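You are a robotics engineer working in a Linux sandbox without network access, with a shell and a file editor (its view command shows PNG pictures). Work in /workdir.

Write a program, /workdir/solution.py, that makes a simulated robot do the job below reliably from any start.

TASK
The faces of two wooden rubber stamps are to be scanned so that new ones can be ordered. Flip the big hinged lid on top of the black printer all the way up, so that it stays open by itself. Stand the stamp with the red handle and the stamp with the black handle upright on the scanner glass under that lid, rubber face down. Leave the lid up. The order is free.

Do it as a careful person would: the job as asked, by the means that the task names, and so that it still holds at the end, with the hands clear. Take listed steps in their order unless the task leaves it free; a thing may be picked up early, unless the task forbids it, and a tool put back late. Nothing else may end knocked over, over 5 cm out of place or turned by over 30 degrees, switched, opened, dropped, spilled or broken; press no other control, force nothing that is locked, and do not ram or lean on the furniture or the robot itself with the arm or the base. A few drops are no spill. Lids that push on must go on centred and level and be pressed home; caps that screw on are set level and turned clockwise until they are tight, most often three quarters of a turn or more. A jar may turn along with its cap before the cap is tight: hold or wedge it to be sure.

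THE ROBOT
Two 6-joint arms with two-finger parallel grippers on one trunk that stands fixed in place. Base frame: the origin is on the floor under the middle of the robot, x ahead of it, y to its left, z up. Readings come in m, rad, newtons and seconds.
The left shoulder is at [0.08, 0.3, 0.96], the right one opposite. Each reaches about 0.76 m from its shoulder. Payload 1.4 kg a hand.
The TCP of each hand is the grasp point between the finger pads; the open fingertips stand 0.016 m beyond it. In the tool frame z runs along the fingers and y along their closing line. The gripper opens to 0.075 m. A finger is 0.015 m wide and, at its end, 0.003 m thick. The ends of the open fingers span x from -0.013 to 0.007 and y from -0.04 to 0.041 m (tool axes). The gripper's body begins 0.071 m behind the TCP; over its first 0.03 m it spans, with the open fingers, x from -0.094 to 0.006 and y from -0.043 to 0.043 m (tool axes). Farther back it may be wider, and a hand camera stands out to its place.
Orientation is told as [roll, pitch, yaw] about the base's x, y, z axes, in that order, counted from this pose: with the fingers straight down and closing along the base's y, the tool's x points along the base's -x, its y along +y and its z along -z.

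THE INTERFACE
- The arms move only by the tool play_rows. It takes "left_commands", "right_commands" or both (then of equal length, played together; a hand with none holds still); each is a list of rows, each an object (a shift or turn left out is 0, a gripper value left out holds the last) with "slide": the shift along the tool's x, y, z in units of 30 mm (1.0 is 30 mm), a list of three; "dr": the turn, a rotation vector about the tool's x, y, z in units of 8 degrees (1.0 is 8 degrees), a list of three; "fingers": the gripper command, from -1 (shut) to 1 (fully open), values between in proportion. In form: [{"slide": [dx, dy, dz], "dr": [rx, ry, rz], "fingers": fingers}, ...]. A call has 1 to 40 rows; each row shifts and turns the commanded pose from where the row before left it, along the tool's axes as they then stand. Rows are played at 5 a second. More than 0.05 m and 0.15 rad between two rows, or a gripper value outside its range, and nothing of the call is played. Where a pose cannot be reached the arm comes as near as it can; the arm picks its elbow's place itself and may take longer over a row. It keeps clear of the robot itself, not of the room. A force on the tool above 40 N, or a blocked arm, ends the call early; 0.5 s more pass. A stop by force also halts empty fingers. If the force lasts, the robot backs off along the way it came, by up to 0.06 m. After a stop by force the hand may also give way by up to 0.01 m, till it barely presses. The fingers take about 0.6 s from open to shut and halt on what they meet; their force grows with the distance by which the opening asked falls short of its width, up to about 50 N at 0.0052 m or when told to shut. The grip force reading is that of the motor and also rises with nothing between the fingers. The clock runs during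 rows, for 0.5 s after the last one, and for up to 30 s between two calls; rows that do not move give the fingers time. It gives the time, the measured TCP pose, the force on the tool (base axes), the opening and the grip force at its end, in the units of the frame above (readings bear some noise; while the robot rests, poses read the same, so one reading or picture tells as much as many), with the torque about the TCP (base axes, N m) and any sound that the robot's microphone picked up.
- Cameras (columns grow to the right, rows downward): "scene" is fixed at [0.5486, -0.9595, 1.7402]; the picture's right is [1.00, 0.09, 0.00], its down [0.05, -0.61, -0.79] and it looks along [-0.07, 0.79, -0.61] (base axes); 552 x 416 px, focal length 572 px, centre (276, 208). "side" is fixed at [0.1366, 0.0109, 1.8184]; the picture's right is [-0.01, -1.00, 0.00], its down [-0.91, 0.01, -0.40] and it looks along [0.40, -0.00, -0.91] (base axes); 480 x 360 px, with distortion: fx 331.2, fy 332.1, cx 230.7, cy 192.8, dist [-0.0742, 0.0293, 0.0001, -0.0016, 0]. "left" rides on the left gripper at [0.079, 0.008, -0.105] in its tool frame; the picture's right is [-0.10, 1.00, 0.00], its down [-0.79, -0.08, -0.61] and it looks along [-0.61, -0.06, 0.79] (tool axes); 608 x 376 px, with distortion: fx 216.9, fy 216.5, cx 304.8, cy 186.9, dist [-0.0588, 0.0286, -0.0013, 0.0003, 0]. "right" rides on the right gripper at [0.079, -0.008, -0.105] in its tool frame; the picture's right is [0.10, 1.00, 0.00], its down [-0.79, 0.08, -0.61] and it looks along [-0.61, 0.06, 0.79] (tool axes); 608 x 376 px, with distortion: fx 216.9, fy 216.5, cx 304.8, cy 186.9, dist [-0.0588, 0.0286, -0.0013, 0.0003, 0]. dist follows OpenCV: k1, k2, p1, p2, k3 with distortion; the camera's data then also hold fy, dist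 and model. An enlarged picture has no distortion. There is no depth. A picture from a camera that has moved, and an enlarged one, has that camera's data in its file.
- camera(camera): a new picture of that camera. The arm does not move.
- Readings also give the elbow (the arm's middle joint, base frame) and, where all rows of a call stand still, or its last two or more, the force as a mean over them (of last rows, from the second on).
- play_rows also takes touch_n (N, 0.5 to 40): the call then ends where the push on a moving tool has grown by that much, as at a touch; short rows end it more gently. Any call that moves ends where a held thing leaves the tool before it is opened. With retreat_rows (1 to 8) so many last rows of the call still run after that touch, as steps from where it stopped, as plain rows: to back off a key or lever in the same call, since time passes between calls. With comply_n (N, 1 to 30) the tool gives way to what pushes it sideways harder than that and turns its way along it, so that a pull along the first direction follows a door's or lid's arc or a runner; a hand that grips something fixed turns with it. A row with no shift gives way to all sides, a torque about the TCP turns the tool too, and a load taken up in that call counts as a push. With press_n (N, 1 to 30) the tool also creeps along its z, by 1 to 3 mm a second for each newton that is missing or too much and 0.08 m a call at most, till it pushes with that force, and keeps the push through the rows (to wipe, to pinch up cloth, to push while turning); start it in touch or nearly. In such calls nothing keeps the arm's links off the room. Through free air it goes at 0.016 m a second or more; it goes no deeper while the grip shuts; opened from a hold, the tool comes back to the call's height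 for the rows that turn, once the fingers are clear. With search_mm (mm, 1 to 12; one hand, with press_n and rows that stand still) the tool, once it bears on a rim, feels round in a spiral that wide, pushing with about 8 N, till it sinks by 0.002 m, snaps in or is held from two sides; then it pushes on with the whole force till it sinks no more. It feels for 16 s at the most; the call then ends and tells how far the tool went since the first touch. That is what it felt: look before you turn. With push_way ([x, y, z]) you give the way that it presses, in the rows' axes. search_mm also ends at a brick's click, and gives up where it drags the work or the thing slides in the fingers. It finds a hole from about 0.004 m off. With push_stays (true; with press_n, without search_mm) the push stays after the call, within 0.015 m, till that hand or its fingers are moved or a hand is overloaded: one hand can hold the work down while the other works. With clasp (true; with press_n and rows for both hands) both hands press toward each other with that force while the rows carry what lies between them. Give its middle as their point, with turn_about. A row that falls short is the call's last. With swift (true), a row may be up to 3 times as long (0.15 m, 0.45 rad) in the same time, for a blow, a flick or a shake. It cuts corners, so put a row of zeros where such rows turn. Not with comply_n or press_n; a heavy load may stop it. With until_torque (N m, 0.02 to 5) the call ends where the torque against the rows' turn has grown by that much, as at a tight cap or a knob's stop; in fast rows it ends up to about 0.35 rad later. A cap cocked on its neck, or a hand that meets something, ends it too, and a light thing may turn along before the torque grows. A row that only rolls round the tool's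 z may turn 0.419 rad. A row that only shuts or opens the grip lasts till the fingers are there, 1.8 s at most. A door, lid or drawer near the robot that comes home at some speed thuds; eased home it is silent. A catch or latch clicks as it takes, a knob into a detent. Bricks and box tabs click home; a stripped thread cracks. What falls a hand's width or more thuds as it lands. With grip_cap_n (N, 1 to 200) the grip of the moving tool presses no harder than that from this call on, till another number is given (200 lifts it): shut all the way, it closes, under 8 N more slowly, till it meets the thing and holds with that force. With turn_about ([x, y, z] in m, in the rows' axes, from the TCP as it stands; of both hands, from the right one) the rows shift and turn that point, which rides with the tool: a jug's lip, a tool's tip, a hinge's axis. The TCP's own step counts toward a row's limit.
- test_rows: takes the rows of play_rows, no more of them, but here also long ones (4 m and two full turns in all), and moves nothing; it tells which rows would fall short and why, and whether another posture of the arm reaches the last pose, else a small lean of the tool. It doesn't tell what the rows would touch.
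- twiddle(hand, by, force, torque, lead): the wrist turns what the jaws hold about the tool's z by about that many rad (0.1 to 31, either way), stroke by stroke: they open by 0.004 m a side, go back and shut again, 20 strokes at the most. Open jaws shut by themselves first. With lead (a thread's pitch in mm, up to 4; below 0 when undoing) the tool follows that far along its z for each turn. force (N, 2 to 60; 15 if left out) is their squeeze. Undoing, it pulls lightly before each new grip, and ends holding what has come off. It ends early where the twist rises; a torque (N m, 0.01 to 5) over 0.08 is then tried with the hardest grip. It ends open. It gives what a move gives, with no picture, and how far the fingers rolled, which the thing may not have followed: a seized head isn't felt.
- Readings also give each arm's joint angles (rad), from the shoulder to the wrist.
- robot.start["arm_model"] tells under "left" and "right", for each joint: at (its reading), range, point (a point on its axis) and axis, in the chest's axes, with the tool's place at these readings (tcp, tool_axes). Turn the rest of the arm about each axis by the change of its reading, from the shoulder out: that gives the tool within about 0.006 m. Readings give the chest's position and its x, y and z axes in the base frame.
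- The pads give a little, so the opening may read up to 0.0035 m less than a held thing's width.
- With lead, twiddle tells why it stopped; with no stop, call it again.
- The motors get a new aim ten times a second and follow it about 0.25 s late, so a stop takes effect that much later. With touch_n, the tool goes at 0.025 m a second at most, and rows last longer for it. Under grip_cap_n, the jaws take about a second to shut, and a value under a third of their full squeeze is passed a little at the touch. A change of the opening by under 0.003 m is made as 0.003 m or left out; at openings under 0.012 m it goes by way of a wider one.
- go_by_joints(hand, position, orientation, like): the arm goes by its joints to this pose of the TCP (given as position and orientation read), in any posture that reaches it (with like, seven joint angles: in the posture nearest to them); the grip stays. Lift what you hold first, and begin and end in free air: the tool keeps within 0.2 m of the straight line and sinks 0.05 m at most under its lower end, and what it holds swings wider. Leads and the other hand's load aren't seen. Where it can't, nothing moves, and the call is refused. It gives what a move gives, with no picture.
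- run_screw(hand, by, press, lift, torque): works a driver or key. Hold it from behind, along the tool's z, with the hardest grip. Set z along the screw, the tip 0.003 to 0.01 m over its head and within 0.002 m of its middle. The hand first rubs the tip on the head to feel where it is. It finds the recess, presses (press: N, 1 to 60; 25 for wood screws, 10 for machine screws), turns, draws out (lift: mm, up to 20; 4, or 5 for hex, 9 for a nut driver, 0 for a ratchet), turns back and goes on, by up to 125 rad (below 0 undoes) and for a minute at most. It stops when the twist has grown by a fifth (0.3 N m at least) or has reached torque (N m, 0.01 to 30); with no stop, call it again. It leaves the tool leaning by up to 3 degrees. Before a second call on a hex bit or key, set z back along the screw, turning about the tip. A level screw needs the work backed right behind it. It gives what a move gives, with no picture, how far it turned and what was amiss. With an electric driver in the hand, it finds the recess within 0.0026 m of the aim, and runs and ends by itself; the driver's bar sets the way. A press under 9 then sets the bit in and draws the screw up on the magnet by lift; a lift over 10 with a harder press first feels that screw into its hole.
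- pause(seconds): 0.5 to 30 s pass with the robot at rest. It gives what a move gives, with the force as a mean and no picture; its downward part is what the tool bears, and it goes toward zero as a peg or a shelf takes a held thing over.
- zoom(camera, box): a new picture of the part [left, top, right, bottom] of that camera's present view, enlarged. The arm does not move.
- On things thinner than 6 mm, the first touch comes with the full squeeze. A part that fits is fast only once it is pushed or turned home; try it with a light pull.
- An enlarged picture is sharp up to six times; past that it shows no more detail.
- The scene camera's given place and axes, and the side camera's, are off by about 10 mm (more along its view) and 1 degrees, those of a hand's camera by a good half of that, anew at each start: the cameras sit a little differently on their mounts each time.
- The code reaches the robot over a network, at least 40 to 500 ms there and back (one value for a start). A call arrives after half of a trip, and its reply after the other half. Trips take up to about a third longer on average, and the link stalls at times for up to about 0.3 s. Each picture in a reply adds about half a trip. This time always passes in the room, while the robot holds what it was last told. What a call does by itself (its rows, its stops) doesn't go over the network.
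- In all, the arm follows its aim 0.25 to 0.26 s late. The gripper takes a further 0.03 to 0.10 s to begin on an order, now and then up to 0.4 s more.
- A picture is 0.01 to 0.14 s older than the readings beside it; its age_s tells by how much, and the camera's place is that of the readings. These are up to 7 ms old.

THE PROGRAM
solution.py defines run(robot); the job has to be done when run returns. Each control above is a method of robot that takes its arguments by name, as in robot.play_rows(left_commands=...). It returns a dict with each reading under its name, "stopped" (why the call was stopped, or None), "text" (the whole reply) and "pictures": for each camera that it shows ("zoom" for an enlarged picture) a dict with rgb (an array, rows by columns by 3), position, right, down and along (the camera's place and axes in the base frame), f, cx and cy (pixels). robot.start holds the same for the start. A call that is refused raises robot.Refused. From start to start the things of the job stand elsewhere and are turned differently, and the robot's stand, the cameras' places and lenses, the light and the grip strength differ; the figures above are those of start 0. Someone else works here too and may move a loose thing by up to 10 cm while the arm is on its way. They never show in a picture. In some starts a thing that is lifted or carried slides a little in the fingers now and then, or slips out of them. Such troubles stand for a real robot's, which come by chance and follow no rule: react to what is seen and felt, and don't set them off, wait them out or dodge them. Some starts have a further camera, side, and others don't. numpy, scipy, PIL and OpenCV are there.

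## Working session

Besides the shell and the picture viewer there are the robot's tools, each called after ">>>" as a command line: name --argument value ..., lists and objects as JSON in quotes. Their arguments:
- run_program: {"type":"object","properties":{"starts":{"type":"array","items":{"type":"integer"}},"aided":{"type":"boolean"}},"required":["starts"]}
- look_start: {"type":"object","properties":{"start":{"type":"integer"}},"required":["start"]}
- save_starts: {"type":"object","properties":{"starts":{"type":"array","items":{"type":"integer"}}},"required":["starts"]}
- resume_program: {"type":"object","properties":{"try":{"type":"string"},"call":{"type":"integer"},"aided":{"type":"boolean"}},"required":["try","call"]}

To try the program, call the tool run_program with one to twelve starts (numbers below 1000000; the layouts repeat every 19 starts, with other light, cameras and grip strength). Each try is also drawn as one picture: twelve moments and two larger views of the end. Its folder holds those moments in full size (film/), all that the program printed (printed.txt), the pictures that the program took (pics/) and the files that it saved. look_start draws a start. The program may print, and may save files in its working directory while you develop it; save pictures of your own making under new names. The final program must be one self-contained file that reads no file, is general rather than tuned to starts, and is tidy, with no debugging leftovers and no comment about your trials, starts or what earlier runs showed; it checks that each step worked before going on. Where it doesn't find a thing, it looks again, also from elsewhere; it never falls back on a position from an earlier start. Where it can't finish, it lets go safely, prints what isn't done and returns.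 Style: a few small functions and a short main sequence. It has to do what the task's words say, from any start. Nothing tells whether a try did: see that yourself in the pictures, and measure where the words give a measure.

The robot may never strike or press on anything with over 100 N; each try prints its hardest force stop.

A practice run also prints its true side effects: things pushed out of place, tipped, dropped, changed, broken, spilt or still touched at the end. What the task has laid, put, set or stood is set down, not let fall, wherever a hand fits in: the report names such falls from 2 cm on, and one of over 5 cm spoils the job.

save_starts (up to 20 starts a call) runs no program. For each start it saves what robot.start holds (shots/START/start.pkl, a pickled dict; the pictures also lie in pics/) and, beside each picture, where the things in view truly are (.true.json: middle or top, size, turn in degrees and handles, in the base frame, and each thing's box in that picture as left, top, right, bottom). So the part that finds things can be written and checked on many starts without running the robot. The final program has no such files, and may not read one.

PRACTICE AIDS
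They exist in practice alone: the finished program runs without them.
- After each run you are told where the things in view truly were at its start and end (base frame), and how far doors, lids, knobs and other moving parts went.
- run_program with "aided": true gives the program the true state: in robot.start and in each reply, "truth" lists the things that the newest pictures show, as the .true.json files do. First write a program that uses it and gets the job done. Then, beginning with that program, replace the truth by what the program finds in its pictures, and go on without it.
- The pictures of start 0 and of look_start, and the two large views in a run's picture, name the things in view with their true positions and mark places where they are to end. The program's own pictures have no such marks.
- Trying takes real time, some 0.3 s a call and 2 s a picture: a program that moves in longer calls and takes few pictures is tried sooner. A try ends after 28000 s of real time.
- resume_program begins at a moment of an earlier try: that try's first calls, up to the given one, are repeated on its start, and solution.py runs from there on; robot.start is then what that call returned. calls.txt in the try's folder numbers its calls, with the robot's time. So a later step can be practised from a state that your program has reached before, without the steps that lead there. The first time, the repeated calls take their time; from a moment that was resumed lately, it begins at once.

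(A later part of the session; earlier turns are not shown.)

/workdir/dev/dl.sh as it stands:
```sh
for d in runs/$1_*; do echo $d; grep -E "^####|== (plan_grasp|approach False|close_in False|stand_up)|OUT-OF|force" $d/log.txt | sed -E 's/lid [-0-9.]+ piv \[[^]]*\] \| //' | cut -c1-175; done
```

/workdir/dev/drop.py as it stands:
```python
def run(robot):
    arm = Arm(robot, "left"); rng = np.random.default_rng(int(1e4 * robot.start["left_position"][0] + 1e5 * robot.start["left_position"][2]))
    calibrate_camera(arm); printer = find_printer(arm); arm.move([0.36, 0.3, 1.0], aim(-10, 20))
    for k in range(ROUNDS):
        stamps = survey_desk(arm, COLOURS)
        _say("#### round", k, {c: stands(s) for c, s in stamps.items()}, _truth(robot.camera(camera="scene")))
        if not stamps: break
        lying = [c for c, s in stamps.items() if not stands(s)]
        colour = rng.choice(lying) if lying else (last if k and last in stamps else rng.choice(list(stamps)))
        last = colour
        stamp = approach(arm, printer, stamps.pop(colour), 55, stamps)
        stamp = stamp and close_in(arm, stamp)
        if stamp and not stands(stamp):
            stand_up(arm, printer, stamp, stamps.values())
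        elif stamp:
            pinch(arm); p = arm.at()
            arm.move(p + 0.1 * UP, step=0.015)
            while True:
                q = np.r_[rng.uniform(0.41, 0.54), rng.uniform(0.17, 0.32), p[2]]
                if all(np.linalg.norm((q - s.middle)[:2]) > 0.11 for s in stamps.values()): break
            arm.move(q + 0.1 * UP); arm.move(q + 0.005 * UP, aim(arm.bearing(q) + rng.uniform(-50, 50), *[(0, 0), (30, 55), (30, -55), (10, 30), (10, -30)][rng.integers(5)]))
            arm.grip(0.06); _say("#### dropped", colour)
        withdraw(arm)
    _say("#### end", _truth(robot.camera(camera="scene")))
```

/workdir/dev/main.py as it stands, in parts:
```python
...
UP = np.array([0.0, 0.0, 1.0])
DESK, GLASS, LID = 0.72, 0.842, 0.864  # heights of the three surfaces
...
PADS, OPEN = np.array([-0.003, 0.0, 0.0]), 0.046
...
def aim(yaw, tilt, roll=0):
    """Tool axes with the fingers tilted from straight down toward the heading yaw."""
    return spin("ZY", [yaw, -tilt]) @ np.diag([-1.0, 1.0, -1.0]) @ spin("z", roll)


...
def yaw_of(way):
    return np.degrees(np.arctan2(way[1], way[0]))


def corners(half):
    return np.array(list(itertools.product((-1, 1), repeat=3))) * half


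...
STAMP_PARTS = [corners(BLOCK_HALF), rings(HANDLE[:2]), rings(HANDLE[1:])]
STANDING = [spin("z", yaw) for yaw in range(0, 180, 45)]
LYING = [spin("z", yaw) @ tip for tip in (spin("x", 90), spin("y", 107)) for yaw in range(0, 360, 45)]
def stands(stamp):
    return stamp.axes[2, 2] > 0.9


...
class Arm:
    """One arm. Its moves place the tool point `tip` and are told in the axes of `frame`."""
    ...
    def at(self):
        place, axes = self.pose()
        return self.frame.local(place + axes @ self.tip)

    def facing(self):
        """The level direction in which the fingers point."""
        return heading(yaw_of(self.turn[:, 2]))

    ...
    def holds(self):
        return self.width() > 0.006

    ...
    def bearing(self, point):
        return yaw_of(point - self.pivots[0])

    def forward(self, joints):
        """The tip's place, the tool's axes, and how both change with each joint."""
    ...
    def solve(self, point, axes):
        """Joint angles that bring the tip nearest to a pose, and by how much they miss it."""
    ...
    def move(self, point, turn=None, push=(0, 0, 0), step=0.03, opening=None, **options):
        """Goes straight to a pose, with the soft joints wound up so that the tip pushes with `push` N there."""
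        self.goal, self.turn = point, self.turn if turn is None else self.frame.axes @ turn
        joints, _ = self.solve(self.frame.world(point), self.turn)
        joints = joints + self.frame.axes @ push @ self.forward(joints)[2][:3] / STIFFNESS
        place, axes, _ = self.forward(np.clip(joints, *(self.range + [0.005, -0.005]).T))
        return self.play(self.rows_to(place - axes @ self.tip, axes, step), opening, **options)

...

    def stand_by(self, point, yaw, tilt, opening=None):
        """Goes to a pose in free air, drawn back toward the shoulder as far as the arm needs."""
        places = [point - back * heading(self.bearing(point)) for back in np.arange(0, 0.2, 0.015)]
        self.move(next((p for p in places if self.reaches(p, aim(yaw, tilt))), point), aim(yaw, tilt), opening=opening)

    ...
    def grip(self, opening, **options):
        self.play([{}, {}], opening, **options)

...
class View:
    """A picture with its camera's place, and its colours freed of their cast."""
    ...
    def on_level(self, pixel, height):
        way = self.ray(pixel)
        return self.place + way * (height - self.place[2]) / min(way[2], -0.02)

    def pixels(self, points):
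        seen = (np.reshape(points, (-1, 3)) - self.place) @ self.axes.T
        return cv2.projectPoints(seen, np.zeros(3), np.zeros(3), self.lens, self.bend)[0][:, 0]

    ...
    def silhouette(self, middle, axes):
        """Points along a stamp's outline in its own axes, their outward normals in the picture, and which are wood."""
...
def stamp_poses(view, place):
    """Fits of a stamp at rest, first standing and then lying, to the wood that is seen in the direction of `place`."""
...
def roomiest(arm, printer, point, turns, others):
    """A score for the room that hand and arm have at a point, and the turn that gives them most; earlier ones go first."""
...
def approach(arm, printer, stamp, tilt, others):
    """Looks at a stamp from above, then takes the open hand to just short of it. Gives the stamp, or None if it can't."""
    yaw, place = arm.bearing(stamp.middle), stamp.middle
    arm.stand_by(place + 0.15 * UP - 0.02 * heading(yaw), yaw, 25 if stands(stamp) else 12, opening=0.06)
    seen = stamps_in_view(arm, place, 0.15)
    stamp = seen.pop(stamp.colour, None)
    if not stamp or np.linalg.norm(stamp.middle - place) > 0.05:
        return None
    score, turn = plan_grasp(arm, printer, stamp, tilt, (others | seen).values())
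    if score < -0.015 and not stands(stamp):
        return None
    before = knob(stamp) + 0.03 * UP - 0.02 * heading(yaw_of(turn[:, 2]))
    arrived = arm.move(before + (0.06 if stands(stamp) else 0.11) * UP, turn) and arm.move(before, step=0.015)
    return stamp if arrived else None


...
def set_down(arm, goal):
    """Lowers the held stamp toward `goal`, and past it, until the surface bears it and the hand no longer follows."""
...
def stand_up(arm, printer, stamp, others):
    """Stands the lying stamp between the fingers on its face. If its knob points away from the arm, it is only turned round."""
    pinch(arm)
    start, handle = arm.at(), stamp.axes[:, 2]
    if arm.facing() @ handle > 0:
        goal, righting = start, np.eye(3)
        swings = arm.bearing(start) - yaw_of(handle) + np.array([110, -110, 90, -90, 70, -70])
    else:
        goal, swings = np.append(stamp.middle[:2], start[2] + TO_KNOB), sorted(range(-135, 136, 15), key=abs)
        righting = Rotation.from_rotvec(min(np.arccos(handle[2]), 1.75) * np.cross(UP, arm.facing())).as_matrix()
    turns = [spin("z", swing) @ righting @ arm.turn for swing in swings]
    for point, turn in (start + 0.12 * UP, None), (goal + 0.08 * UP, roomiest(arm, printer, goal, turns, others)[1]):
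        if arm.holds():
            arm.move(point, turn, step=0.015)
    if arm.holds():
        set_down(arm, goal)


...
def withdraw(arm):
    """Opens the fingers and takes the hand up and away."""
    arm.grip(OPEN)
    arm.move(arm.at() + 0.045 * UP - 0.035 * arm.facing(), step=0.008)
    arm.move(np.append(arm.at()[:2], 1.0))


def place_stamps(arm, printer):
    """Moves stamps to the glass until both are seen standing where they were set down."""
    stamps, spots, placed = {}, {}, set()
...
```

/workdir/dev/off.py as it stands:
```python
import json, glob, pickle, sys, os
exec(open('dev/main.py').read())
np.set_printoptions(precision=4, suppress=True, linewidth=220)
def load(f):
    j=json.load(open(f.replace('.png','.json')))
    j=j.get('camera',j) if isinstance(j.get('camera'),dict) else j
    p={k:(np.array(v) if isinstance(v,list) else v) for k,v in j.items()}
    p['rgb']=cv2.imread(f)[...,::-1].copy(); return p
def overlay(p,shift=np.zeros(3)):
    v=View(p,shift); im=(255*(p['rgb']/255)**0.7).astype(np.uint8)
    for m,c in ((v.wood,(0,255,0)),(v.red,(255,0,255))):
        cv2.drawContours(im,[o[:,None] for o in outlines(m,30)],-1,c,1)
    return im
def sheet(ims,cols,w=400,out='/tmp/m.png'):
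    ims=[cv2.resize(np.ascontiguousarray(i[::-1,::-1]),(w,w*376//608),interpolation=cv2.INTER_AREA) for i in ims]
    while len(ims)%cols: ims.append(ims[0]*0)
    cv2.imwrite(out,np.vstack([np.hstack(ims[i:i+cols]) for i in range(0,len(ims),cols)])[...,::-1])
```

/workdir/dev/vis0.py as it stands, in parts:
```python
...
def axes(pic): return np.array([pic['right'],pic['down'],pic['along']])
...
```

>>> run_program --starts '[2500,3013]' --aided true

```text
start 2500: the program ran to its end; ended at 156 s after 136 calls; force stops 0; side effects: paid stamp tipped; true copy stamp tipped; printer lid was not taken as far as it goes; true copy stamp was let fall 4 cm into its place; picture: runs/053_start2500/film.png
truly, at the start (base frame, m): scanner lid middle [0.664, -0.07, 0.855], turned to -0.0 degrees (shut 0.0, open 88.0); paid stamp middle [0.436, 0.152, 0.754], turned 44.0 degrees; scanner glass top [0.663, -0.07, 0.842], turned -90.0 degrees; true copy stamp middle [0.389, 0.297, 0.754], turned 48.0 degrees; printer power key middle [0.561, -0.254, 0.864], slid to -0.0 (shut 0.0, open 0.002); printer copy key middle [0.587, -0.254, 0.864], slid to -0.0 (shut 0.0, open 0.002); printer test page key middle [0.613, -0.254, 0.864], slid to -0.0 (shut 0.0, open 0.002); handwritten note middle [0.545, -0.404, 0.75], its own corners [[0.452, -0.452, 0.75], [0.626, -0.471, 0.75], [0.638, -0.356, 0.75], [0.464, -0.338, 0.75]], 100% lying open; printer head cleaning key middle [0.639, -0.254, 0.864], slid to -0.0 (shut 0.0, open 0.002); printer output flap middle [0.535, -0.102, 0.787], turned to 0.0 degrees (shut 0.0, open 88.0); paper slip middle [0.424, -0.095, 0.72], its own corners [[0.415, -0.145, 0.72], [0.474, -0.08, 0.72], [0.434, -0.044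, 0.72], [0.375, -0.109, 0.72]], 100% lying open; usb lead middle [0.544, -0.543, 0.768]; power strip switch middle [0.667, -0.431, 0.783], turned to 12.0 degrees (shut -12.0, open 12.0); paper cassette middle [0.609, -0.102, 0.734], slid to 0.0 (shut 0.0, open 0.165); wad of copy paper middle [0.623, -0.102, 0.733], turned -90.0 degrees; printer plug middle [0.711, -0.421, 0.784], turned 12.0 degrees
truly, at the end (base frame, m): scanner lid middle [0.664, -0.07, 0.855], turned to -0.0 degrees (shut 0.0, open 88.0); paid stamp middle [0.498, 0.256, 0.761], turned 173.0 degrees; scanner glass top [0.663, -0.07, 0.842], turned -90.0 degrees; true copy stamp middle [0.471, 0.258, 0.733], turned 114.0 degrees; printer power key middle [0.561, -0.254, 0.864], slid to -0.0 (shut 0.0, open 0.002); printer copy key middle [0.587, -0.254, 0.864], slid to -0.0 (shut 0.0, open 0.002); printer test page key middle [0.613, -0.254, 0.864], slid to -0.0 (shut 0.0, open 0.002); handwritten note middle [0.545, -0.404, 0.75], its own corners [[0.452, -0.452, 0.75], [0.626, -0.471, 0.75], [0.638, -0.356, 0.75], [0.464, -0.338, 0.75]], 100% lying open; printer head cleaning key middle [0.639, -0.254, 0.864], slid to -0.0 (shut 0.0, open 0.002); printer output flap middle [0.535, -0.102, 0.787], turned to 0.0 degrees (shut 0.0, open 88.0); paper slip middle [0.424, -0.095, 0.72], its own corners [[0.415, -0.145, 0.72], [0.474, -0.08, 0.72], [0.434, -0.044, 0.72], [0.375, -0.109, 0.72]], 100% lying open; usb lead middle [0.544, -0.543, 0.768]; power strip switch middle [0.667, -0.431, 0.783], turned to 12.0 degrees (shut -12.0, open 12.0); paper cassette middle [0.609, -0.102, 0.734], slid to 0.0 (shut 0.0, open 0.165); wad of copy paper middle [0.623, -0.102, 0.733], turned -90.0 degrees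; printer plug middle [0.711, -0.421, 0.784], turned 12.0 degrees
truly, parts that move: scanner lid turns from 0 (shut) to 88 (open) degrees: -0 at the start, -0 to -0 on the way, -0 at the end; printer power key slides from 0 (shut) to 2 (open) mm: -0 at the start, -0 to -0 on the way, -0 at the end; printer copy key slides from 0 (shut) to 2 (open) mm: -0 at the start, -0 to -0 on the way, -0 at the end; printer test page key slides from 0 (shut) to 2 (open) mm: -0 at the start, -0 to -0 on the way, -0 at the end; printer head cleaning key slides from 0 (shut) to 2 (open) mm: -0 at the start, -0 to -0 on the way, -0 at the end; printer output flap turns from 0 (shut) to 88 (open) degrees: 0 at the start, 0 to 0 on the way, 0 at the end; power strip switch turns from -12 (shut) to 12 (open) degrees: 12 at the start, 12 to 12 on the way, 12 at the end; paper cassette slides from 0 (shut) to 165 (open) mm: 0 at the start, 0 to 0 on the way, 0 at the end

start 3013: the program ran to its end; ended at 298 s after 230 calls; force stops 0; side effects: paid stamp tipped; printer lid was not taken as far as it goes; picture: runs/053_start3013/film.png
truly, at the start (base frame, m): scanner lid middle [0.664, -0.07, 0.855], turned to -0.0 degrees (shut 0.0, open 88.0); paid stamp middle [0.436, 0.152, 0.754], turned 44.0 degrees; scanner glass top [0.663, -0.07, 0.842], turned -90.0 degrees; true copy stamp middle [0.389, 0.297, 0.754], turned 48.0 degrees; printer power key middle [0.561, -0.254, 0.864], slid to -0.0 (shut 0.0, open 0.002); printer copy key middle [0.587, -0.254, 0.864], slid to -0.0 (shut 0.0, open 0.002); printer test page key middle [0.613, -0.254, 0.864], slid to -0.0 (shut 0.0, open 0.002); handwritten note middle [0.545, -0.404, 0.75], its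 own corners [[0.452, -0.452, 0.75], [0.626, -0.471, 0.75], [0.638, -0.356, 0.75], [0.464, -0.338, 0.75]], 100% lying open; printer head cleaning key middle [0.639, -0.254, 0.864], slid to -0.0 (shut 0.0, open 0.002); printer output flap middle [0.535, -0.102, 0.787], turned to 0.0 degrees (shut 0.0, open 88.0); paper slip middle [0.424, -0.095, 0.72], its own corners [[0.415, -0.145, 0.72], [0.474, -0.08, 0.72], [0.434, -0.044, 0.72], [0.375, -0.109, 0.72]], 100% lying open; usb lead middle [0.544, -0.543, 0.768]; power strip switch middle [0.667, -0.431, 0.783], turned to 12.0 degrees (shut -12.0, open 12.0); paper cassette middle [0.609, -0.102, 0.734], slid to 0.0 (shut 0.0, open 0.165); wad of copy paper middle [0.623, -0.102, 0.733], turned -90.0 degrees; printer plug middle [0.711, -0.421, 0.784], turned 12.0 degrees
truly, at the end (base frame, m): scanner lid middle [0.664, -0.07, 0.855], turned to -0.0 degrees (shut 0.0, open 88.0); paid stamp middle [0.56, 0.207, 0.733], turned -177.0 degrees; scanner glass top [0.663, -0.07, 0.842], turned -90.0 degrees; true copy stamp middle [0.389, 0.297, 0.754], turned 48.0 degrees; printer power key middle [0.561, -0.254, 0.864], slid to -0.0 (shut 0.0, open 0.002); printer copy key middle [0.587, -0.254, 0.864], slid to -0.0 (shut 0.0, open 0.002); printer test page key middle [0.613, -0.254, 0.864], slid to -0.0 (shut 0.0, open 0.002); handwritten note middle [0.545, -0.404, 0.75], its own corners [[0.452, -0.452, 0.75], [0.626, -0.471, 0.75], [0.638, -0.356, 0.75], [0.464, -0.338, 0.75]], 100% lying open; printer head cleaning key middle [0.639, -0.254, 0.864], slid to -0.0 (shut 0.0, open 0.002); document folder middle [0.72, 0.24, 0.726], turned 3.0 degrees; printer output flap middle [0.535, -0.102, 0.787], turned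 to 0.0 degrees (shut 0.0, open 88.0); paper slip middle [0.424, -0.095, 0.72], its own corners [[0.415, -0.145, 0.72], [0.474, -0.08, 0.72], [0.434, -0.044, 0.72], [0.375, -0.109, 0.72]], 100% lying open; usb lead middle [0.544, -0.543, 0.768]; power strip switch middle [0.667, -0.431, 0.783], turned to 12.0 degrees (shut -12.0, open 12.0); paper cassette middle [0.609, -0.102, 0.734], slid to 0.0 (shut 0.0, open 0.165); wad of copy paper middle [0.623, -0.102, 0.733], turned -90.0 degrees
truly, parts that move: scanner lid turns from 0 (shut) to 88 (open) degrees: -0 at the start, -0 to -0 on the way, -0 at the end; printer power key slides from 0 (shut) to 2 (open) mm: -0 at the start, -0 to -0 on the way, -0 at the end; printer copy key slides from 0 (shut) to 2 (open) mm: -0 at the start, -0 to -0 on the way, -0 at the end; printer test page key slides from 0 (shut) to 2 (open) mm: -0 at the start, -0 to -0 on the way, -0 at the end; printer head cleaning key slides from 0 (shut) to 2 (open) mm: -0 at the start, -0 to -0 on the way, -0 at the end; printer output flap turns from 0 (shut) to 88 (open) degrees: 0 at the start, 0 to 0 on the way, 0 at the end; power strip switch turns from -12 (shut) to 12 (open) degrees: 12 at the start, 12 to 12 on the way, 12 at the end; paper cassette slides from 0 (shut) to 165 (open) mm: 0 at the start, 0 to 0 on the way, 0 at the end
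```

```bash
cd /workdir; cp dev/main_v11.py solution.py; sh dev/dl.sh 053 | sed 's/np.True_/up/g; s/np.False_/LIES/g'
```

```text
runs/053_start2500
#### round 0 {'black': up, 'red': up} paid [0.436, 0.152, 0.754] y44 t0 | true [0.389, 0.297, 0.754] y48 t0
== plan_grasp ('black', -0.003, 'head', -35, 'tilt', 55)
#### dropped black
#### round 1 {'black': LIES, 'red': up} paid [0.436, 0.152, 0.754] y44 t0 | true [0.476, 0.255, 0.733] y107 t91
== approach False
#### round 2 {'red': up} paid [0.436, 0.152, 0.754] y44 t0 | true [0.476, 0.255, 0.733] y107 t91
== plan_grasp ('red', -0.0, 'head', 0, 'tilt', 55)
#### dropped red
#### round 3 {} paid [0.498, 0.256, 0.761] y173 t40 | true [0.471, 0.258, 0.733] y114 t91
#### end paid [0.498, 0.256, 0.761] y173 t40 | true [0.471, 0.258, 0.733] y114 t91
runs/053_start3013
#### round 0 {'black': up, 'red': up} paid [0.436, 0.152, 0.754] y44 t0 | true [0.389, 0.297, 0.754] y48 t0
== plan_grasp ('red', -0.0, 'head', 0, 'tilt', 55)
#### dropped red
#### round 1 {'black': up, 'red': LIES} paid [0.545, 0.234, 0.733] y72 t91 | true [0.389, 0.297, 0.754] y48 t0
== plan_grasp ('red', -0.0025, 'head', -4, 'tilt', 10)
== stand_up 0.0233
#### round 2 {'black': up, 'red': LIES} paid [0.56, 0.207, 0.733] y-177 t91 | true [0.389, 0.297, 0.754] y48 t0
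== plan_grasp ('red', -0.0, 'head', -67, 'tilt', 40)
approach:687 t115 [0.5771 0.1987 0.8853] e [ 15.4 -36.4  -0.2] [ 37. -41. -76.] F [-7.  0. -2.] w 0.0598 el18  OUT-OF-REACH paid [0.56, 0.207, 0.733] y-177 t91 | true [0.389, 
== approach False
withdraw:762 t118 [0.5753 0.2007 0.8735] e [  3.2 -30.7 -50. ] [ 35. -39. -73.] F [-8.  1. -6.] w 0.0449 el22  OUT-OF-REACH paid [0.56, 0.207, 0.733] y-177 t91 | true [0.389, 
withdraw:763 t119 [0.5754 0.2004 0.8738] e [ -15.2    0.3 -130.8] [ 37. -35. -70.] F [-15.   1.  -6.] w 0.0449 el22  OUT-OF-REACH paid [0.56, 0.207, 0.733] y-177 t91 | true [0
#### round 3 {'black': up, 'red': LIES} paid [0.56, 0.207, 0.733] y-177 t91 | true [0.389, 0.297, 0.754] y48 t0
== plan_grasp ('red', -0.0, 'head', -67, 'tilt', 40)
approach:687 t131 [0.5234 0.2066 0.899 ] e [-37.2 -33.   12.5] [ 31. -33. -81.] F [-14.   1.  -5.] w 0.0598 el34  OUT-OF-REACH paid [0.56, 0.207, 0.733] y-177 t91 | true [0.38
== approach False
withdraw:762 t134 [0.5195 0.2076 0.8891] e [ -4.5 -31.2 -55.8] [ 30. -30. -78.] F [ 4. -1. -1.] w 0.0456 el35  OUT-OF-REACH paid [0.56, 0.207, 0.733] y-177 t91 | true [0.389, 
withdraw:763 t135 [0.5178 0.2089 0.8921] e [  -5.     2.7 -109.5] [ 28. -29. -75.] F [13. -2. -1.] w 0.0456 el36  OUT-OF-REACH paid [0.56, 0.207, 0.733] y-177 t91 | true [0.38
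#### round 4 {'black': up, 'red': LIES} paid [0.56, 0.207, 0.733] y-177 t91 | true [0.389, 0.297, 0.754] y48 t0
== plan_grasp ('red', -0.0, 'head', -67, 'tilt', 40)
approach:687 t150 [0.5498 0.2062 0.8766] e [-11.1 -31.5  -9.2] [ 32. -33. -74.] F [ 7. -2. -3.] w 0.0604 el28  OUT-OF-REACH paid [0.56, 0.207, 0.733] y-177 t91 | true [0.389, 
== approach False
withdraw:762 t152 [0.5492 0.2079 0.8825] e [  1.5 -31.3 -47.4] [ 31. -33. -71.] F [ 9. -1. -2.] w 0.0456 el28  OUT-OF-REACH paid [0.56, 0.207, 0.733] y-177 t91 | true [0.389, 
withdraw:763 t153 [0.5506 0.2076 0.8889] e [  -1.9    0.8 -113.1] [ 31. -33. -68.] F [-2. -1. -4.] w 0.0456 el28  OUT-OF-REACH paid [0.56, 0.207, 0.733] y-177 t91 | true [0.38
#### round 5 {'black': up, 'red': LIES} paid [0.56, 0.207, 0.733] y-177 t91 | true [0.389, 0.297, 0.754] y48 t0
== plan_grasp ('red', -0.0, 'head', -67, 'tilt', 40)
approach:687 t165 [0.5289 0.21   0.8859] e [-31.3 -30.2   0. ] [ 29. -31. -75.] F [-13.   1.  -5.] w 0.06 el33  OUT-OF-REACH paid [0.56, 0.207, 0.733] y-177 t91 | true [0.389,
== approach False
withdraw:762 t168 [0.5226 0.2138 0.8793] e [ -1.1 -29.5 -50.7] [ 26. -27. -69.] F [ 5. -1. -2.] w 0.0451 el35  OUT-OF-REACH paid [0.56, 0.207, 0.733] y-177 t91 | true [0.389, 
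withdraw:763 t169 [0.5193 0.2143 0.8843] e [  -6.5    1.3 -117.2] [ 25. -25. -66.] F [ 1. -0. -2.] w 0.0451 el36  OUT-OF-REACH paid [0.56, 0.207, 0.733] y-177 t91 | true [0.38
#### round 6 {'black': up, 'red': LIES} paid [0.56, 0.207, 0.733] y-177 t91 | true [0.389, 0.297, 0.754] y48 t0
== plan_grasp ('red', -0.0, 'head', -67, 'tilt', 40)
approach:687 t182 [0.5531 0.201  0.8907] e [ -8.4 -35.7   4.8] [ 35. -37. -79.] F [-10.   1.  -5.] w 0.0598 el27  OUT-OF-REACH paid [0.56, 0.207, 0.733] y-177 t91 | true [0.38
== approach False
withdraw:762 t185 [0.5621 0.2015 0.887 ] e [  5.4 -31.9 -50.1] [ 35. -38. -76.] F [ 7. -1. -2.] w 0.0449 el24  OUT-OF-REACH paid [0.56, 0.207, 0.733] y-177 t91 | true [0.389, 
withdraw:763 t186 [0.5561 0.2024 0.8834] e [  -9.2    2.4 -118.6] [ 33. -36. -75.] F [-5.  0. -5.] w 0.0449 el26  OUT-OF-REACH paid [0.56, 0.207, 0.733] y-177 t91 | true [0.38
#### round 7 {'black': up, 'red': LIES} paid [0.56, 0.207, 0.733] y-177 t91 | true [0.389, 0.297, 0.754] y48 t0
== plan_grasp ('red', -0.0, 'head', -67, 'tilt', 40)
approach:687 t197 [0.5257 0.2129 0.8916] e [-35.1 -27.5   5.3] [ 30. -30. -75.] F [-11.   0.  -3.] w 0.0604 el34  OUT-OF-REACH paid [0.56, 0.207, 0.733] y-177 t91 | true [0.38
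== approach False
withdraw:762 t200 [0.5177 0.2172 0.8863] e [ -2.3 -29.2 -46.7] [ 26. -25. -67.] F [-11.  -0.  -4.] w 0.0454 el37  OUT-OF-REACH paid [0.56, 0.207, 0.733] y-177 t91 | true [0.38
withdraw:763 t202 [0.516  0.2177 0.8905] e [  -4.5    1.4 -111. ] [ 25. -24. -64.] F [12. -1.  0.] w 0.0454 el38  OUT-OF-REACH paid [0.56, 0.207, 0.733] y-177 t91 | true [0.38
#### round 8 {'black': up, 'red': LIES} paid [0.56, 0.207, 0.733] y-177 t91 | true [0.389, 0.297, 0.754] y48 t0
== plan_grasp ('red', -0.0, 'head', -67, 'tilt', 40)
approach:687 t213 [0.5586 0.2005 0.8943] e [ -2.7 -36.3   8.1] [ 35. -39. -79.] F [-15.   0.  -4.] w 0.06 el26  OUT-OF-REACH paid [0.56, 0.207, 0.733] y-177 t91 | true [0.389,
== approach False
withdraw:762 t216 [0.5598 0.2019 0.8779] e [ -6.5 -30.1 -60.4] [ 34. -37. -76.] F [ 7. -1. -2.] w 0.0451 el25  OUT-OF-REACH paid [0.56, 0.207, 0.733] y-177 t91 | true [0.389, 
withdraw:763 t217 [0.5595 0.2012 0.8792] e [  -3.6    0.8 -123.1] [ 34. -36. -75.] F [-9.  0. -4.] w 0.0451 el25  OUT-OF-REACH paid [0.56, 0.207, 0.733] y-177 t91 | true [0.38
#### round 9 {'black': up, 'red': LIES} paid [0.56, 0.207, 0.733] y-177 t91 | true [0.389, 0.297, 0.754] y48 t0
== plan_grasp ('red', -0.0, 'head', -67, 'tilt', 40)
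approach:687 t229 [0.5162 0.2144 0.8961] e [-45.  -26.3   9.4] [ 29. -29. -75.] F [-8. -0. -2.] w 0.0597 el37  OUT-OF-REACH paid [0.56, 0.207, 0.733] y-177 t91 | true [0.389, 
== approach False
withdraw:762 t232 [0.5192 0.2169 0.8979] e [  5.8 -31.5 -44.8] [ 27. -28. -69.] F [-7. -0. -2.] w 0.0452 el36  OUT-OF-REACH paid [0.56, 0.207, 0.733] y-177 t91 | true [0.389, 
withdraw:763 t233 [0.5113 0.2184 0.8908] e [ -11.1    2.3 -110.7] [ 25. -25. -67.] F [ 6. -1. -2.] w 0.0452 el39  OUT-OF-REACH paid [0.56, 0.207, 0.733] y-177 t91 | true [0.38
#### round 10 {'black': up, 'red': LIES} paid [0.56, 0.207, 0.733] y-177 t91 | true [0.389, 0.297, 0.754] y48 t0
== plan_grasp ('red', -0.0, 'head', -67, 'tilt', 40)
approach:687 t245 [0.5676 0.1988 0.8978] e [  6.1 -37.2  11.2] [ 37. -40. -78.] F [-11.   1.  -5.] w 0.0598 el24  OUT-OF-REACH paid [0.56, 0.207, 0.733] y-177 t91 | true [0.38
== approach False
withdraw:762 t248 [0.566  0.2006 0.8927] e [  1.8 -31.5 -48.7] [ 35. -39. -75.] F [-9.  1. -4.] w 0.0456 el24  OUT-OF-REACH paid [0.56, 0.207, 0.733] y-177 t91 | true [0.389, 
withdraw:763 t249 [0.5659 0.201  0.8923] e [  -3.2    1.8 -110. ] [ 35. -38. -74.] F [-2. -1. -3.] w 0.0456 el24  OUT-OF-REACH paid [0.56, 0.207, 0.733] y-177 t91 | true [0.38
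#### round 11 {'black': up, 'red': LIES} paid [0.56, 0.207, 0.733] y-177 t91 | true [0.389, 0.297, 0.754] y48 t0
== plan_grasp ('red', -0.0, 'head', -67, 'tilt', 40)
approach:687 t260 [0.5217 0.2083 0.8831] e [-38.9 -32.3  -3. ] [ 31. -32. -84.] F [-6.  0. -2.] w 0.06 el34  OUT-OF-REACH paid [0.56, 0.207, 0.733] y-177 t91 | true [0.389, 0.
== approach False
withdraw:762 t264 [0.5177 0.2117 0.878 ] e [ -4.1 -29.  -54.8] [ 29. -29. -78.] F [12. -1. -1.] w 0.0451 el35  OUT-OF-REACH paid [0.56, 0.207, 0.733] y-177 t91 | true [0.389, 
withdraw:763 t265 [0.5164 0.2122 0.8819] e [  -4.6    1.9 -119.9] [ 28. -28. -75.] F [ 7. -0. -1.] w 0.0451 el36  OUT-OF-REACH paid [0.56, 0.207, 0.733] y-177 t91 | true [0.38
#### round 12 {'black': up, 'red': LIES} paid [0.56, 0.207, 0.733] y-177 t91 | true [0.389, 0.297, 0.754] y48 t0
== plan_grasp ('red', -0.0, 'head', -67, 'tilt', 40)
approach:687 t278 [0.5469 0.2041 0.8861] e [-14.9 -33.4   0.1] [ 34. -36. -80.] F [-12.   1.  -5.] w 0.0604 el29  OUT-OF-REACH paid [0.56, 0.207, 0.733] y-177 t91 | true [0.38
== approach False
withdraw:762 t281 [0.5519 0.2048 0.886 ] e [ -2.6 -30.8 -51.5] [ 34. -36. -76.] F [-12.   0.  -4.] w 0.0454 el27  OUT-OF-REACH paid [0.56, 0.207, 0.733] y-177 t91 | true [0.38
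withdraw:763 t282 [0.5525 0.2055 0.8873] e [  -2.5    2.1 -115. ] [ 33. -35. -73.] F [ 4. -1. -2.] w 0.0454 el27  OUT-OF-REACH paid [0.56, 0.207, 0.733] y-177 t91 | true [0.38
#### round 13 {'black': up, 'red': LIES} paid [0.56, 0.207, 0.733] y-177 t91 | true [0.389, 0.297, 0.754] y48 t0
== plan_grasp ('red', -0.0, 'head', -67, 'tilt', 40)
approach:687 t293 [0.5335 0.2045 0.8848] e [-27.7 -34.4  -1.5] [ 32. -34. -84.] F [-10.   2.  -4.] w 0.0602 el32  OUT-OF-REACH paid [0.56, 0.207, 0.733] y-177 t91 | true [0.38
== approach False
withdraw:762 t296 [0.5379 0.2044 0.8884] e [ -0.1 -31.6 -49.3] [ 32. -34. -80.] F [-11.   0.  -4.] w 0.0452 el30  OUT-OF-REACH paid [0.56, 0.207, 0.733] y-177 t91 | true [0.38
withdraw:763 t297 [0.5282 0.2061 0.8827] e [ -13.2    3.3 -119.1] [ 30. -31. -78.] F [ 9. -1. -0.] w 0.0452 el32  OUT-OF-REACH paid [0.56, 0.207, 0.733] y-177 t91 | true [0.38
#### end paid [0.56, 0.207, 0.733] y-177 t91 | true [0.389, 0.297, 0.754] y48 t0
```

```bash
cd /workdir; awk '/dropped black/{f=1} f' runs/053_start2500/log.txt | grep "^== meas\|^####" | cut -c1-130 | head -24; cat > /tmp/t32.py <<'E'
exec(open('dev/off.py').read())
class R: start=pickle.load(open('shots/0/start.pkl','rb'))
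arm=Arm(R,'left')
for z in (0.74,0.77,0.82,0.88):
    j,m=arm.solve(np.array([0.555,0.24,z]),aim(102,-40)); print(z,np.degrees(j).round(),round(m,4))
fs=[f for f in sorted(glob.glob('runs/053_start2500/pics/*zoom.png'))]
ims=[];names=[]
for f in fs[8:26]:
    v=View(load(f),np.zeros(3))
    if 2000<v.wood.sum()<30000: ims.append(overlay(load(f))); names.append(f[-12:-9])
print(names); sheet(ims[:12],4,w=300)
E
python /tmp/t32.py
```

```text
#### dropped black
== measure_stamp ([0.96], ('red', array([0.4503, 0.145 , 0.755 ]), array([-0.04,  0.07,  1.  ])))
== measure_stamp ([0.67, 0.67], ('black', array([0.4593, 0.2381, 0.7485]), array([ 0.92,  0.38, -0.01])))
== measure_stamp ([], None)
#### round 1 {'black': np.False_, 'red': np.True_} lid -0.0 piv [0.789, -0.102] | paid [0.436, 0.152, 0.754] y44 t0 | true [0.476,
== measure_stamp ([0.97], ('red', array([0.4493, 0.1452, 0.7432]), array([-0.04,  0.05,  1.  ])))
== measure_stamp ([0.58, 0.56], None)
== measure_stamp ([0.99, 0.58], ('red', array([0.4506, 0.1459, 0.7543]), array([-0.04,  0.07,  1.  ])))
== measure_stamp ([0.67, 0.66], None)
== measure_stamp ([], None)
== measure_stamp ([0.84], ('red', array([0.4562, 0.1312, 0.7456]), array([-0.02,  0.06,  1.  ])))
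== measure_stamp ([0.61, 0.61], None)
== measure_stamp ([0.98], ('red', array([0.4307, 0.1379, 0.7411]), array([-0.  ,  0.07,  1.  ])))
== measure_stamp ([0.68, 0.68], None)
== measure_stamp ([0.95], ('red', array([0.4507, 0.159 , 0.747 ]), array([-0.04,  0.03,  1.  ])))
== measure_stamp ([], None)
== measure_stamp ([0.49, 0.49], None)
== measure_stamp ([], None)
== measure_stamp ([], None)
== measure_stamp ([0.92], ('red', array([0.4727, 0.1536, 0.7531]), array([-0.05,  0.04,  1.  ])))
== measure_stamp ([0.61, 0.59], None)
== measure_stamp ([], None)
== measure_stamp ([], None)
== measure_stamp ([], None)
0.74 [-9. 67. 72. 38. 50. 94.] 0.0
0.77 [-9. 63. 73. 42. 50. 94.] 0.0
0.82 [-9. 57. 72. 48. 50. 94.] 0.0
0.88 [-9. 52. 68. 58. 50. 94.] 0.0
['048', '049', '051', '055', '056', '064', '065', '066', '070', '071', '074', '075', '079', '081', '082', '084', '087']
```

View /tmp/m.png

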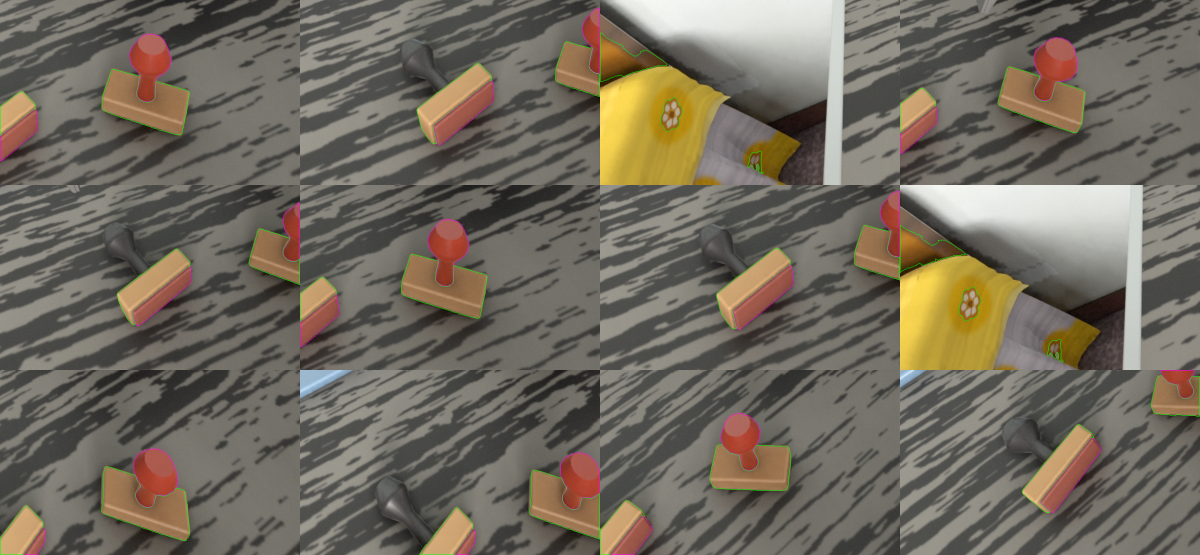

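```bash
cd /workdir; sed -n '/    def match(self/,/    def snap(self/p' dev/main.py
```

```text
    def match(self, middle, axes, reach):
        """Shifts a stamp's block to where its outline lies best on the wood's, and gives its middle."""
        margin = int(reach * self.scale(middle))
        wood, best = np.pad(self.woodiness.astype(np.float32), margin), (-1, middle)
        for share in 1 + np.linspace(-1, 1, 11) * reach / np.linalg.norm(middle - self.place):
            place = self.place + share * (middle - self.place)
            hull = cv2.convexHull((16 * self.pixels(place + STAMP_PARTS[0] @ axes.T)).astype(np.int32))
            shape = cv2.dilate(cv2.fillConvexPoly(np.zeros(self.wood.shape, np.float32), hull, 1, shift=4), None)
            edge = shape - cv2.GaussianBlur(shape, (0, 0), margin / 6.5)
            _, score, _, shift = cv2.minMaxLoc(cv2.matchTemplate(wood, edge / (edge.clip(0).sum() + 1), cv2.TM_CCORR))
            if score > best[0]:
                best = score, place + (np.array(shift) - margin) @ self.axes[:2] / self.scale(place)
        return best[1]

    def silhouette(self, middle, axes):
        """Points along a stamp's outline in its own axes, their outward normals in the picture, and which are wood."""
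        shapes = [self.pixels(middle + part @ axes.T).astype(np.float32) for part in STAMP_PARTS]
        orders, found = [cv2.convexHull(shape, returnPoints=False)[:, 0] for shape in shapes], []
        for part, shape, order in zip(STAMP_PARTS, shapes, orders):
            others = [s[o] for s, o in zip(shapes, orders) if s is not shape]
            for a, b in zip(order, np.roll(order, -1)):
                edge, length = shape[b] - shape[a], np.linalg.norm(shape[b] - shape[a])
                for share in np.arange(3, min(length, 600), 6) / length:
                    if all(cv2.pointPolygonTest(o, (shape[a] + share * edge).tolist(), True) < -2 for o in others):
                        found.append([*part[a] + share * (part[b] - part[a]), *edge[::-1] * [1, -1] / length, shape is shapes[0]])
        found = np.reshape(found, (-1, 6))
        return found[:, :3], found[:, 3:5], found[:, 5] > 0

    def edges(self, pixels, normals, wooden, reach):
        """For each pixel the clearest edge near it along its normal, and how far it can be trusted."""
        layers, steps = np.dstack([np.log(self.rgb + 10), self.woodiness]), np.linspace(-1, 1, 41)
        lines = pixels[:, None] + normals[:, None] * steps[:, None] * reach
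        inner, outer = (cv2.remap(layers, (lines + side * normals[:, None]).astype(np.float32), None, cv2.INTER_LINEAR,
                                  borderMode=cv2.BORDER_REPLICATE) for side in (-2, 2))
        jumps = np.where(wooden[:, None], (inner - outer)[..., 3].clip(0), np.linalg.norm((inner - outer)[..., :3], axis=2))
        best = np.arange(len(lines)), (jumps * (1 - 0.5 * steps ** 2)).argmax(1)
        return lines[best], (jumps[best] / 0.3).clip(0, 1)

    def snap(self, middle, axes):
```

```bash
cd /workdir; python - <<'E'
s=open('/workdir/dev/main.py').read()
def rep(a,b):
    global s
    assert s.count(a)==1,(s.count(a),a)
    s=s.replace(a,b)
rep('''        shapes = [self.pixels(middle + part @ axes.T).astype(np.float32) for part in STAMP_PARTS]
''','''        parts = STAMP_PARTS + [RUBBER] * int(axes[2, 2] < 0.9)
        shapes = [self.pixels(middle + part @ axes.T).astype(np.float32) for part in parts]
''')
rep("zip(STAMP_PARTS, shapes, orders)","zip(parts, shapes, orders)")
rep('''STANDING = [''','''RUBBER = corners((0.0235, 0.0107, 0.0025)) - 0.009 * UP
STANDING = [''')
rep('''    def stand_by(self''','''    def swing(self, point, turn):
        """Goes to a pose in free air, turning the way that the joints do, so that no pose on the way is out of reach."""
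        start = self.goal
        now, then = self.solve(start, self.turn)[0], self.solve(point, turn)[0]
        return all(self.move(start + share * (point - start), self.forward(now + share * (then - now))[1])
                   for share in (0.25, 0.5, 0.75, 1))

    def stand_by(self''')
rep('''    arrived = arm.move(before + (0.06 if stands(stamp) else 0.11) * UP, turn) and arm.move(before, step=0.015)
    return stamp if arrived else None''','''    above = arm.move(before + 0.06 * UP, turn) if stands(stamp) else arm.swing(before + 0.11 * UP, turn)
    return stamp if above and arm.move(before, step=0.015) else None''')
rep('''    for point, turn in (start + 0.12 * UP, None), (goal + 0.08 * UP, roomiest(arm, printer, goal, turns, others)[1]):
        if arm.holds():
            arm.move(point, turn, step=0.015)
    if arm.holds():
        set_down(arm, goal)
''','''    arm.move(start + 0.12 * UP, step=0.015)
    if arm.holds():
        arm.swing(goal + 0.08 * UP, roomiest(arm, printer, goal, turns, others)[1])
    if arm.holds():
        set_down(arm, goal)
''')
rep('''    arm.grip(OPEN)
    arm.move(arm.at() + 0.045 * UP - 0.035 * arm.facing(), step=0.008)
    arm.move(np.append(arm.at()[:2], 1.0))
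''','''    arm.grip(OPEN)
    arm.move(arm.at() + 0.045 * UP - 0.035 * arm.facing(), step=0.008)
    if abs(arm.reading[arm.hand + "_joint angles"][-1]) > 1:
        arm.move(arm.at() + 0.06 * UP)
        arm.swing(arm.goal, aim(arm.bearing(arm.goal), 35))
    arm.move(np.append(arm.at()[:2], 1.0))
''')
open('/workdir/dev/main.py','w').write(s)
E
cat > /tmp/t33.py <<'E'
exec(open('dev/off.py').read())
fs=['runs/053_start2500/pics/%s_zoom.png'%n for n in ('049','056','065','075','082','087')]+['runs/052_start2501/pics/178_zoom.png']+sorted(glob.glob('runs/053_start3013/pics/*zoom.png'))[5:16]
def best(v):
    place=v.on_level(v.size/2,DESK+0.024)-0.012*UP
    r=sorted(stamp_poses(v,place),key=lambda t:-t[0])
    return r[0] if r else None
ims=[]
for f in fs:
    p=load(f); v=View(p,np.zeros(3)); row=[]
    if v.wood.sum()<2000: continue
    for half,z in [((0.001,0.001,0.001),0),((0.0235,0.0107,0.0025),0.009),((0.025,0.012,0.0025),0.009),((0.024,0.011,0.002),0.0087)]:
        RUBBER=corners(half)-z*UP; b=best(v); row.append('-' if b is None else '%.2f h%4d z%.2f'%(b[0],yaw_of(b[2][:,2]),b[2][2,2]))
    print(f[-30:],' | '.join(row))
    if b is not None and b[2][2,2]<0.9:
        im=overlay(p); pts,_,w=v.silhouette(b[1],b[2])
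        for q in v.pixels(b[1]+pts@b[2].T): cv2.circle(im,q.astype(int).tolist(),2,(0,255,255),-1)
        ims.append(im)
sheet(ims[:8],4,w=380)
E
python /tmp/t33.py
```

```text
53_start2500/pics/049_zoom.png 0.60 h  22 z-0.01 | 0.71 h  22 z0.04 | 0.70 h  22 z0.01 | 0.74 h  22 z0.02
53_start2500/pics/056_zoom.png 0.47 h  22 z0.02 | 0.70 h  23 z0.05 | 0.67 h  23 z0.06 | 0.77 h  23 z0.03
53_start2500/pics/065_zoom.png 0.58 h  22 z-0.01 | 0.73 h  23 z0.04 | 0.66 h  22 z0.05 | 0.72 h  22 z0.02
53_start2500/pics/075_zoom.png 0.53 h  23 z-0.02 | 0.63 h  22 z-0.01 | 0.70 h  22 z0.05 | 0.69 h  22 z0.01
53_start2500/pics/082_zoom.png - | - | - | -
53_start2500/pics/087_zoom.png 0.93 h 141 z1.00 | 0.93 h 141 z1.00 | 0.93 h 141 z1.00 | 0.93 h 141 z1.00
52_start2501/pics/178_zoom.png 0.55 h 147 z-0.29 | 0.61 h 146 z-0.31 | 0.61 h 147 z-0.30 | 0.60 h 147 z-0.29
53_start3013/pics/024_zoom.png 0.94 h 111 z0.99 | 0.94 h 111 z0.99 | 0.94 h 111 z0.99 | 0.94 h 111 z0.99
53_start3013/pics/028_zoom.png - | - | - | -
53_start3013/pics/033_zoom.png - | - | - | -
53_start3013/pics/048_zoom.png 0.90 h 117 z1.00 | 0.90 h 117 z1.00 | 0.90 h 117 z1.00 | 0.90 h 117 z1.00
53_start3013/pics/050_zoom.png 0.71 h -12 z0.04 | 0.85 h -12 z0.05 | 0.70 h -11 z0.07 | 0.83 h -12 z0.05
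53_start3013/pics/051_zoom.png 0.49 h-161 z0.95 | 0.49 h-161 z0.95 | 0.49 h-161 z0.95 | 0.49 h-161 z0.95
53_start3013/pics/055_zoom.png 0.72 h -11 z0.04 | 0.67 h -10 z0.10 | 0.65 h -11 z0.12 | 0.80 h -11 z0.09
53_start3013/pics/060_zoom.png 0.71 h -12 z0.04 | 0.73 h -11 z0.08 | 0.64 h -12 z0.09 | 0.78 h -12 z0.06
53_start3013/pics/065_zoom.png 0.67 h -10 z0.04 | 0.66 h -10 z0.08 | 0.67 h -10 z0.08 | 0.79 h -10 z0.07
53_start3013/pics/069_zoom.png 0.68 h  -9 z0.04 | 0.67 h -10 z0.08 | 0.67 h -10 z0.08 | 0.77 h -10 z0.07
53_start3013/pics/074_zoom.png 0.67 h  -9 z0.04 | 0.67 h  -9 z0.08 | 0.68 h -10 z0.08 | 0.78 h -10 z0.07
```

View /tmp/m.png

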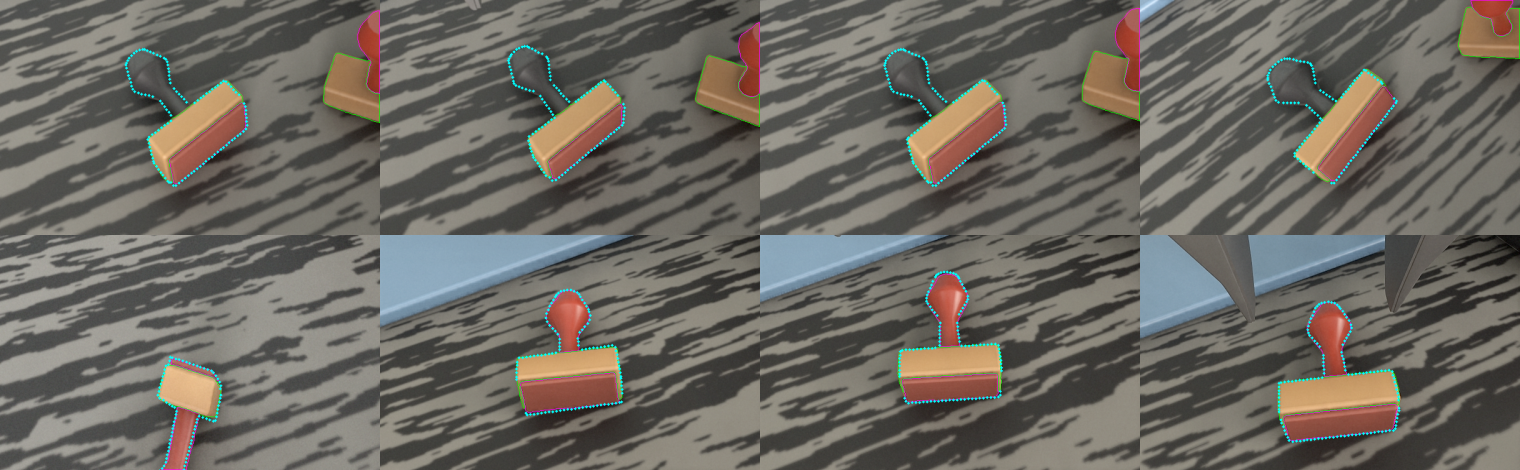

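```bash
cd /workdir; sed -i 's/^RUBBER = .*/RUBBER = corners((0.024, 0.011, 0.002)) - 0.0087 * UP/' dev/main.py
python - <<'E'
d=open('/workdir/dev/drop.py').read()
d=d.replace("if not stamps: break","if not stamps or (k and last not in stamps): break")
open('/workdir/dev/drop.py','w').write(d)
E
cat > dev/dl.sh <<'E'
for d in runs/$1_*; do echo $d; grep -E "^####|== (plan_grasp|approach False|close_in False|stand_up)|OUT-OF|force" $d/log.txt | sed -E 's/lid [-0-9.]+ piv \[[^]]*\] \| //; s/np.True_/up/g; s/np.False_/LIES/g; s/ t[0-9]+ \[.* el/ el/; s/OUT-OF-REACH.*/OOR/; s/#### round/\nR/; s/[][{}(),'"'"']//g; s/== //; s/#### //; s/plan_grasp//' | cut -c1-125 | tr '\n' '~' | sed 's/~~/\n/g; s/~/;/g'; echo; done
E
(cat dev/main.py dev/wrap.py dev/drop.py; echo "ROUNDS = 14") > solution.py
```

```text
(no output)
```

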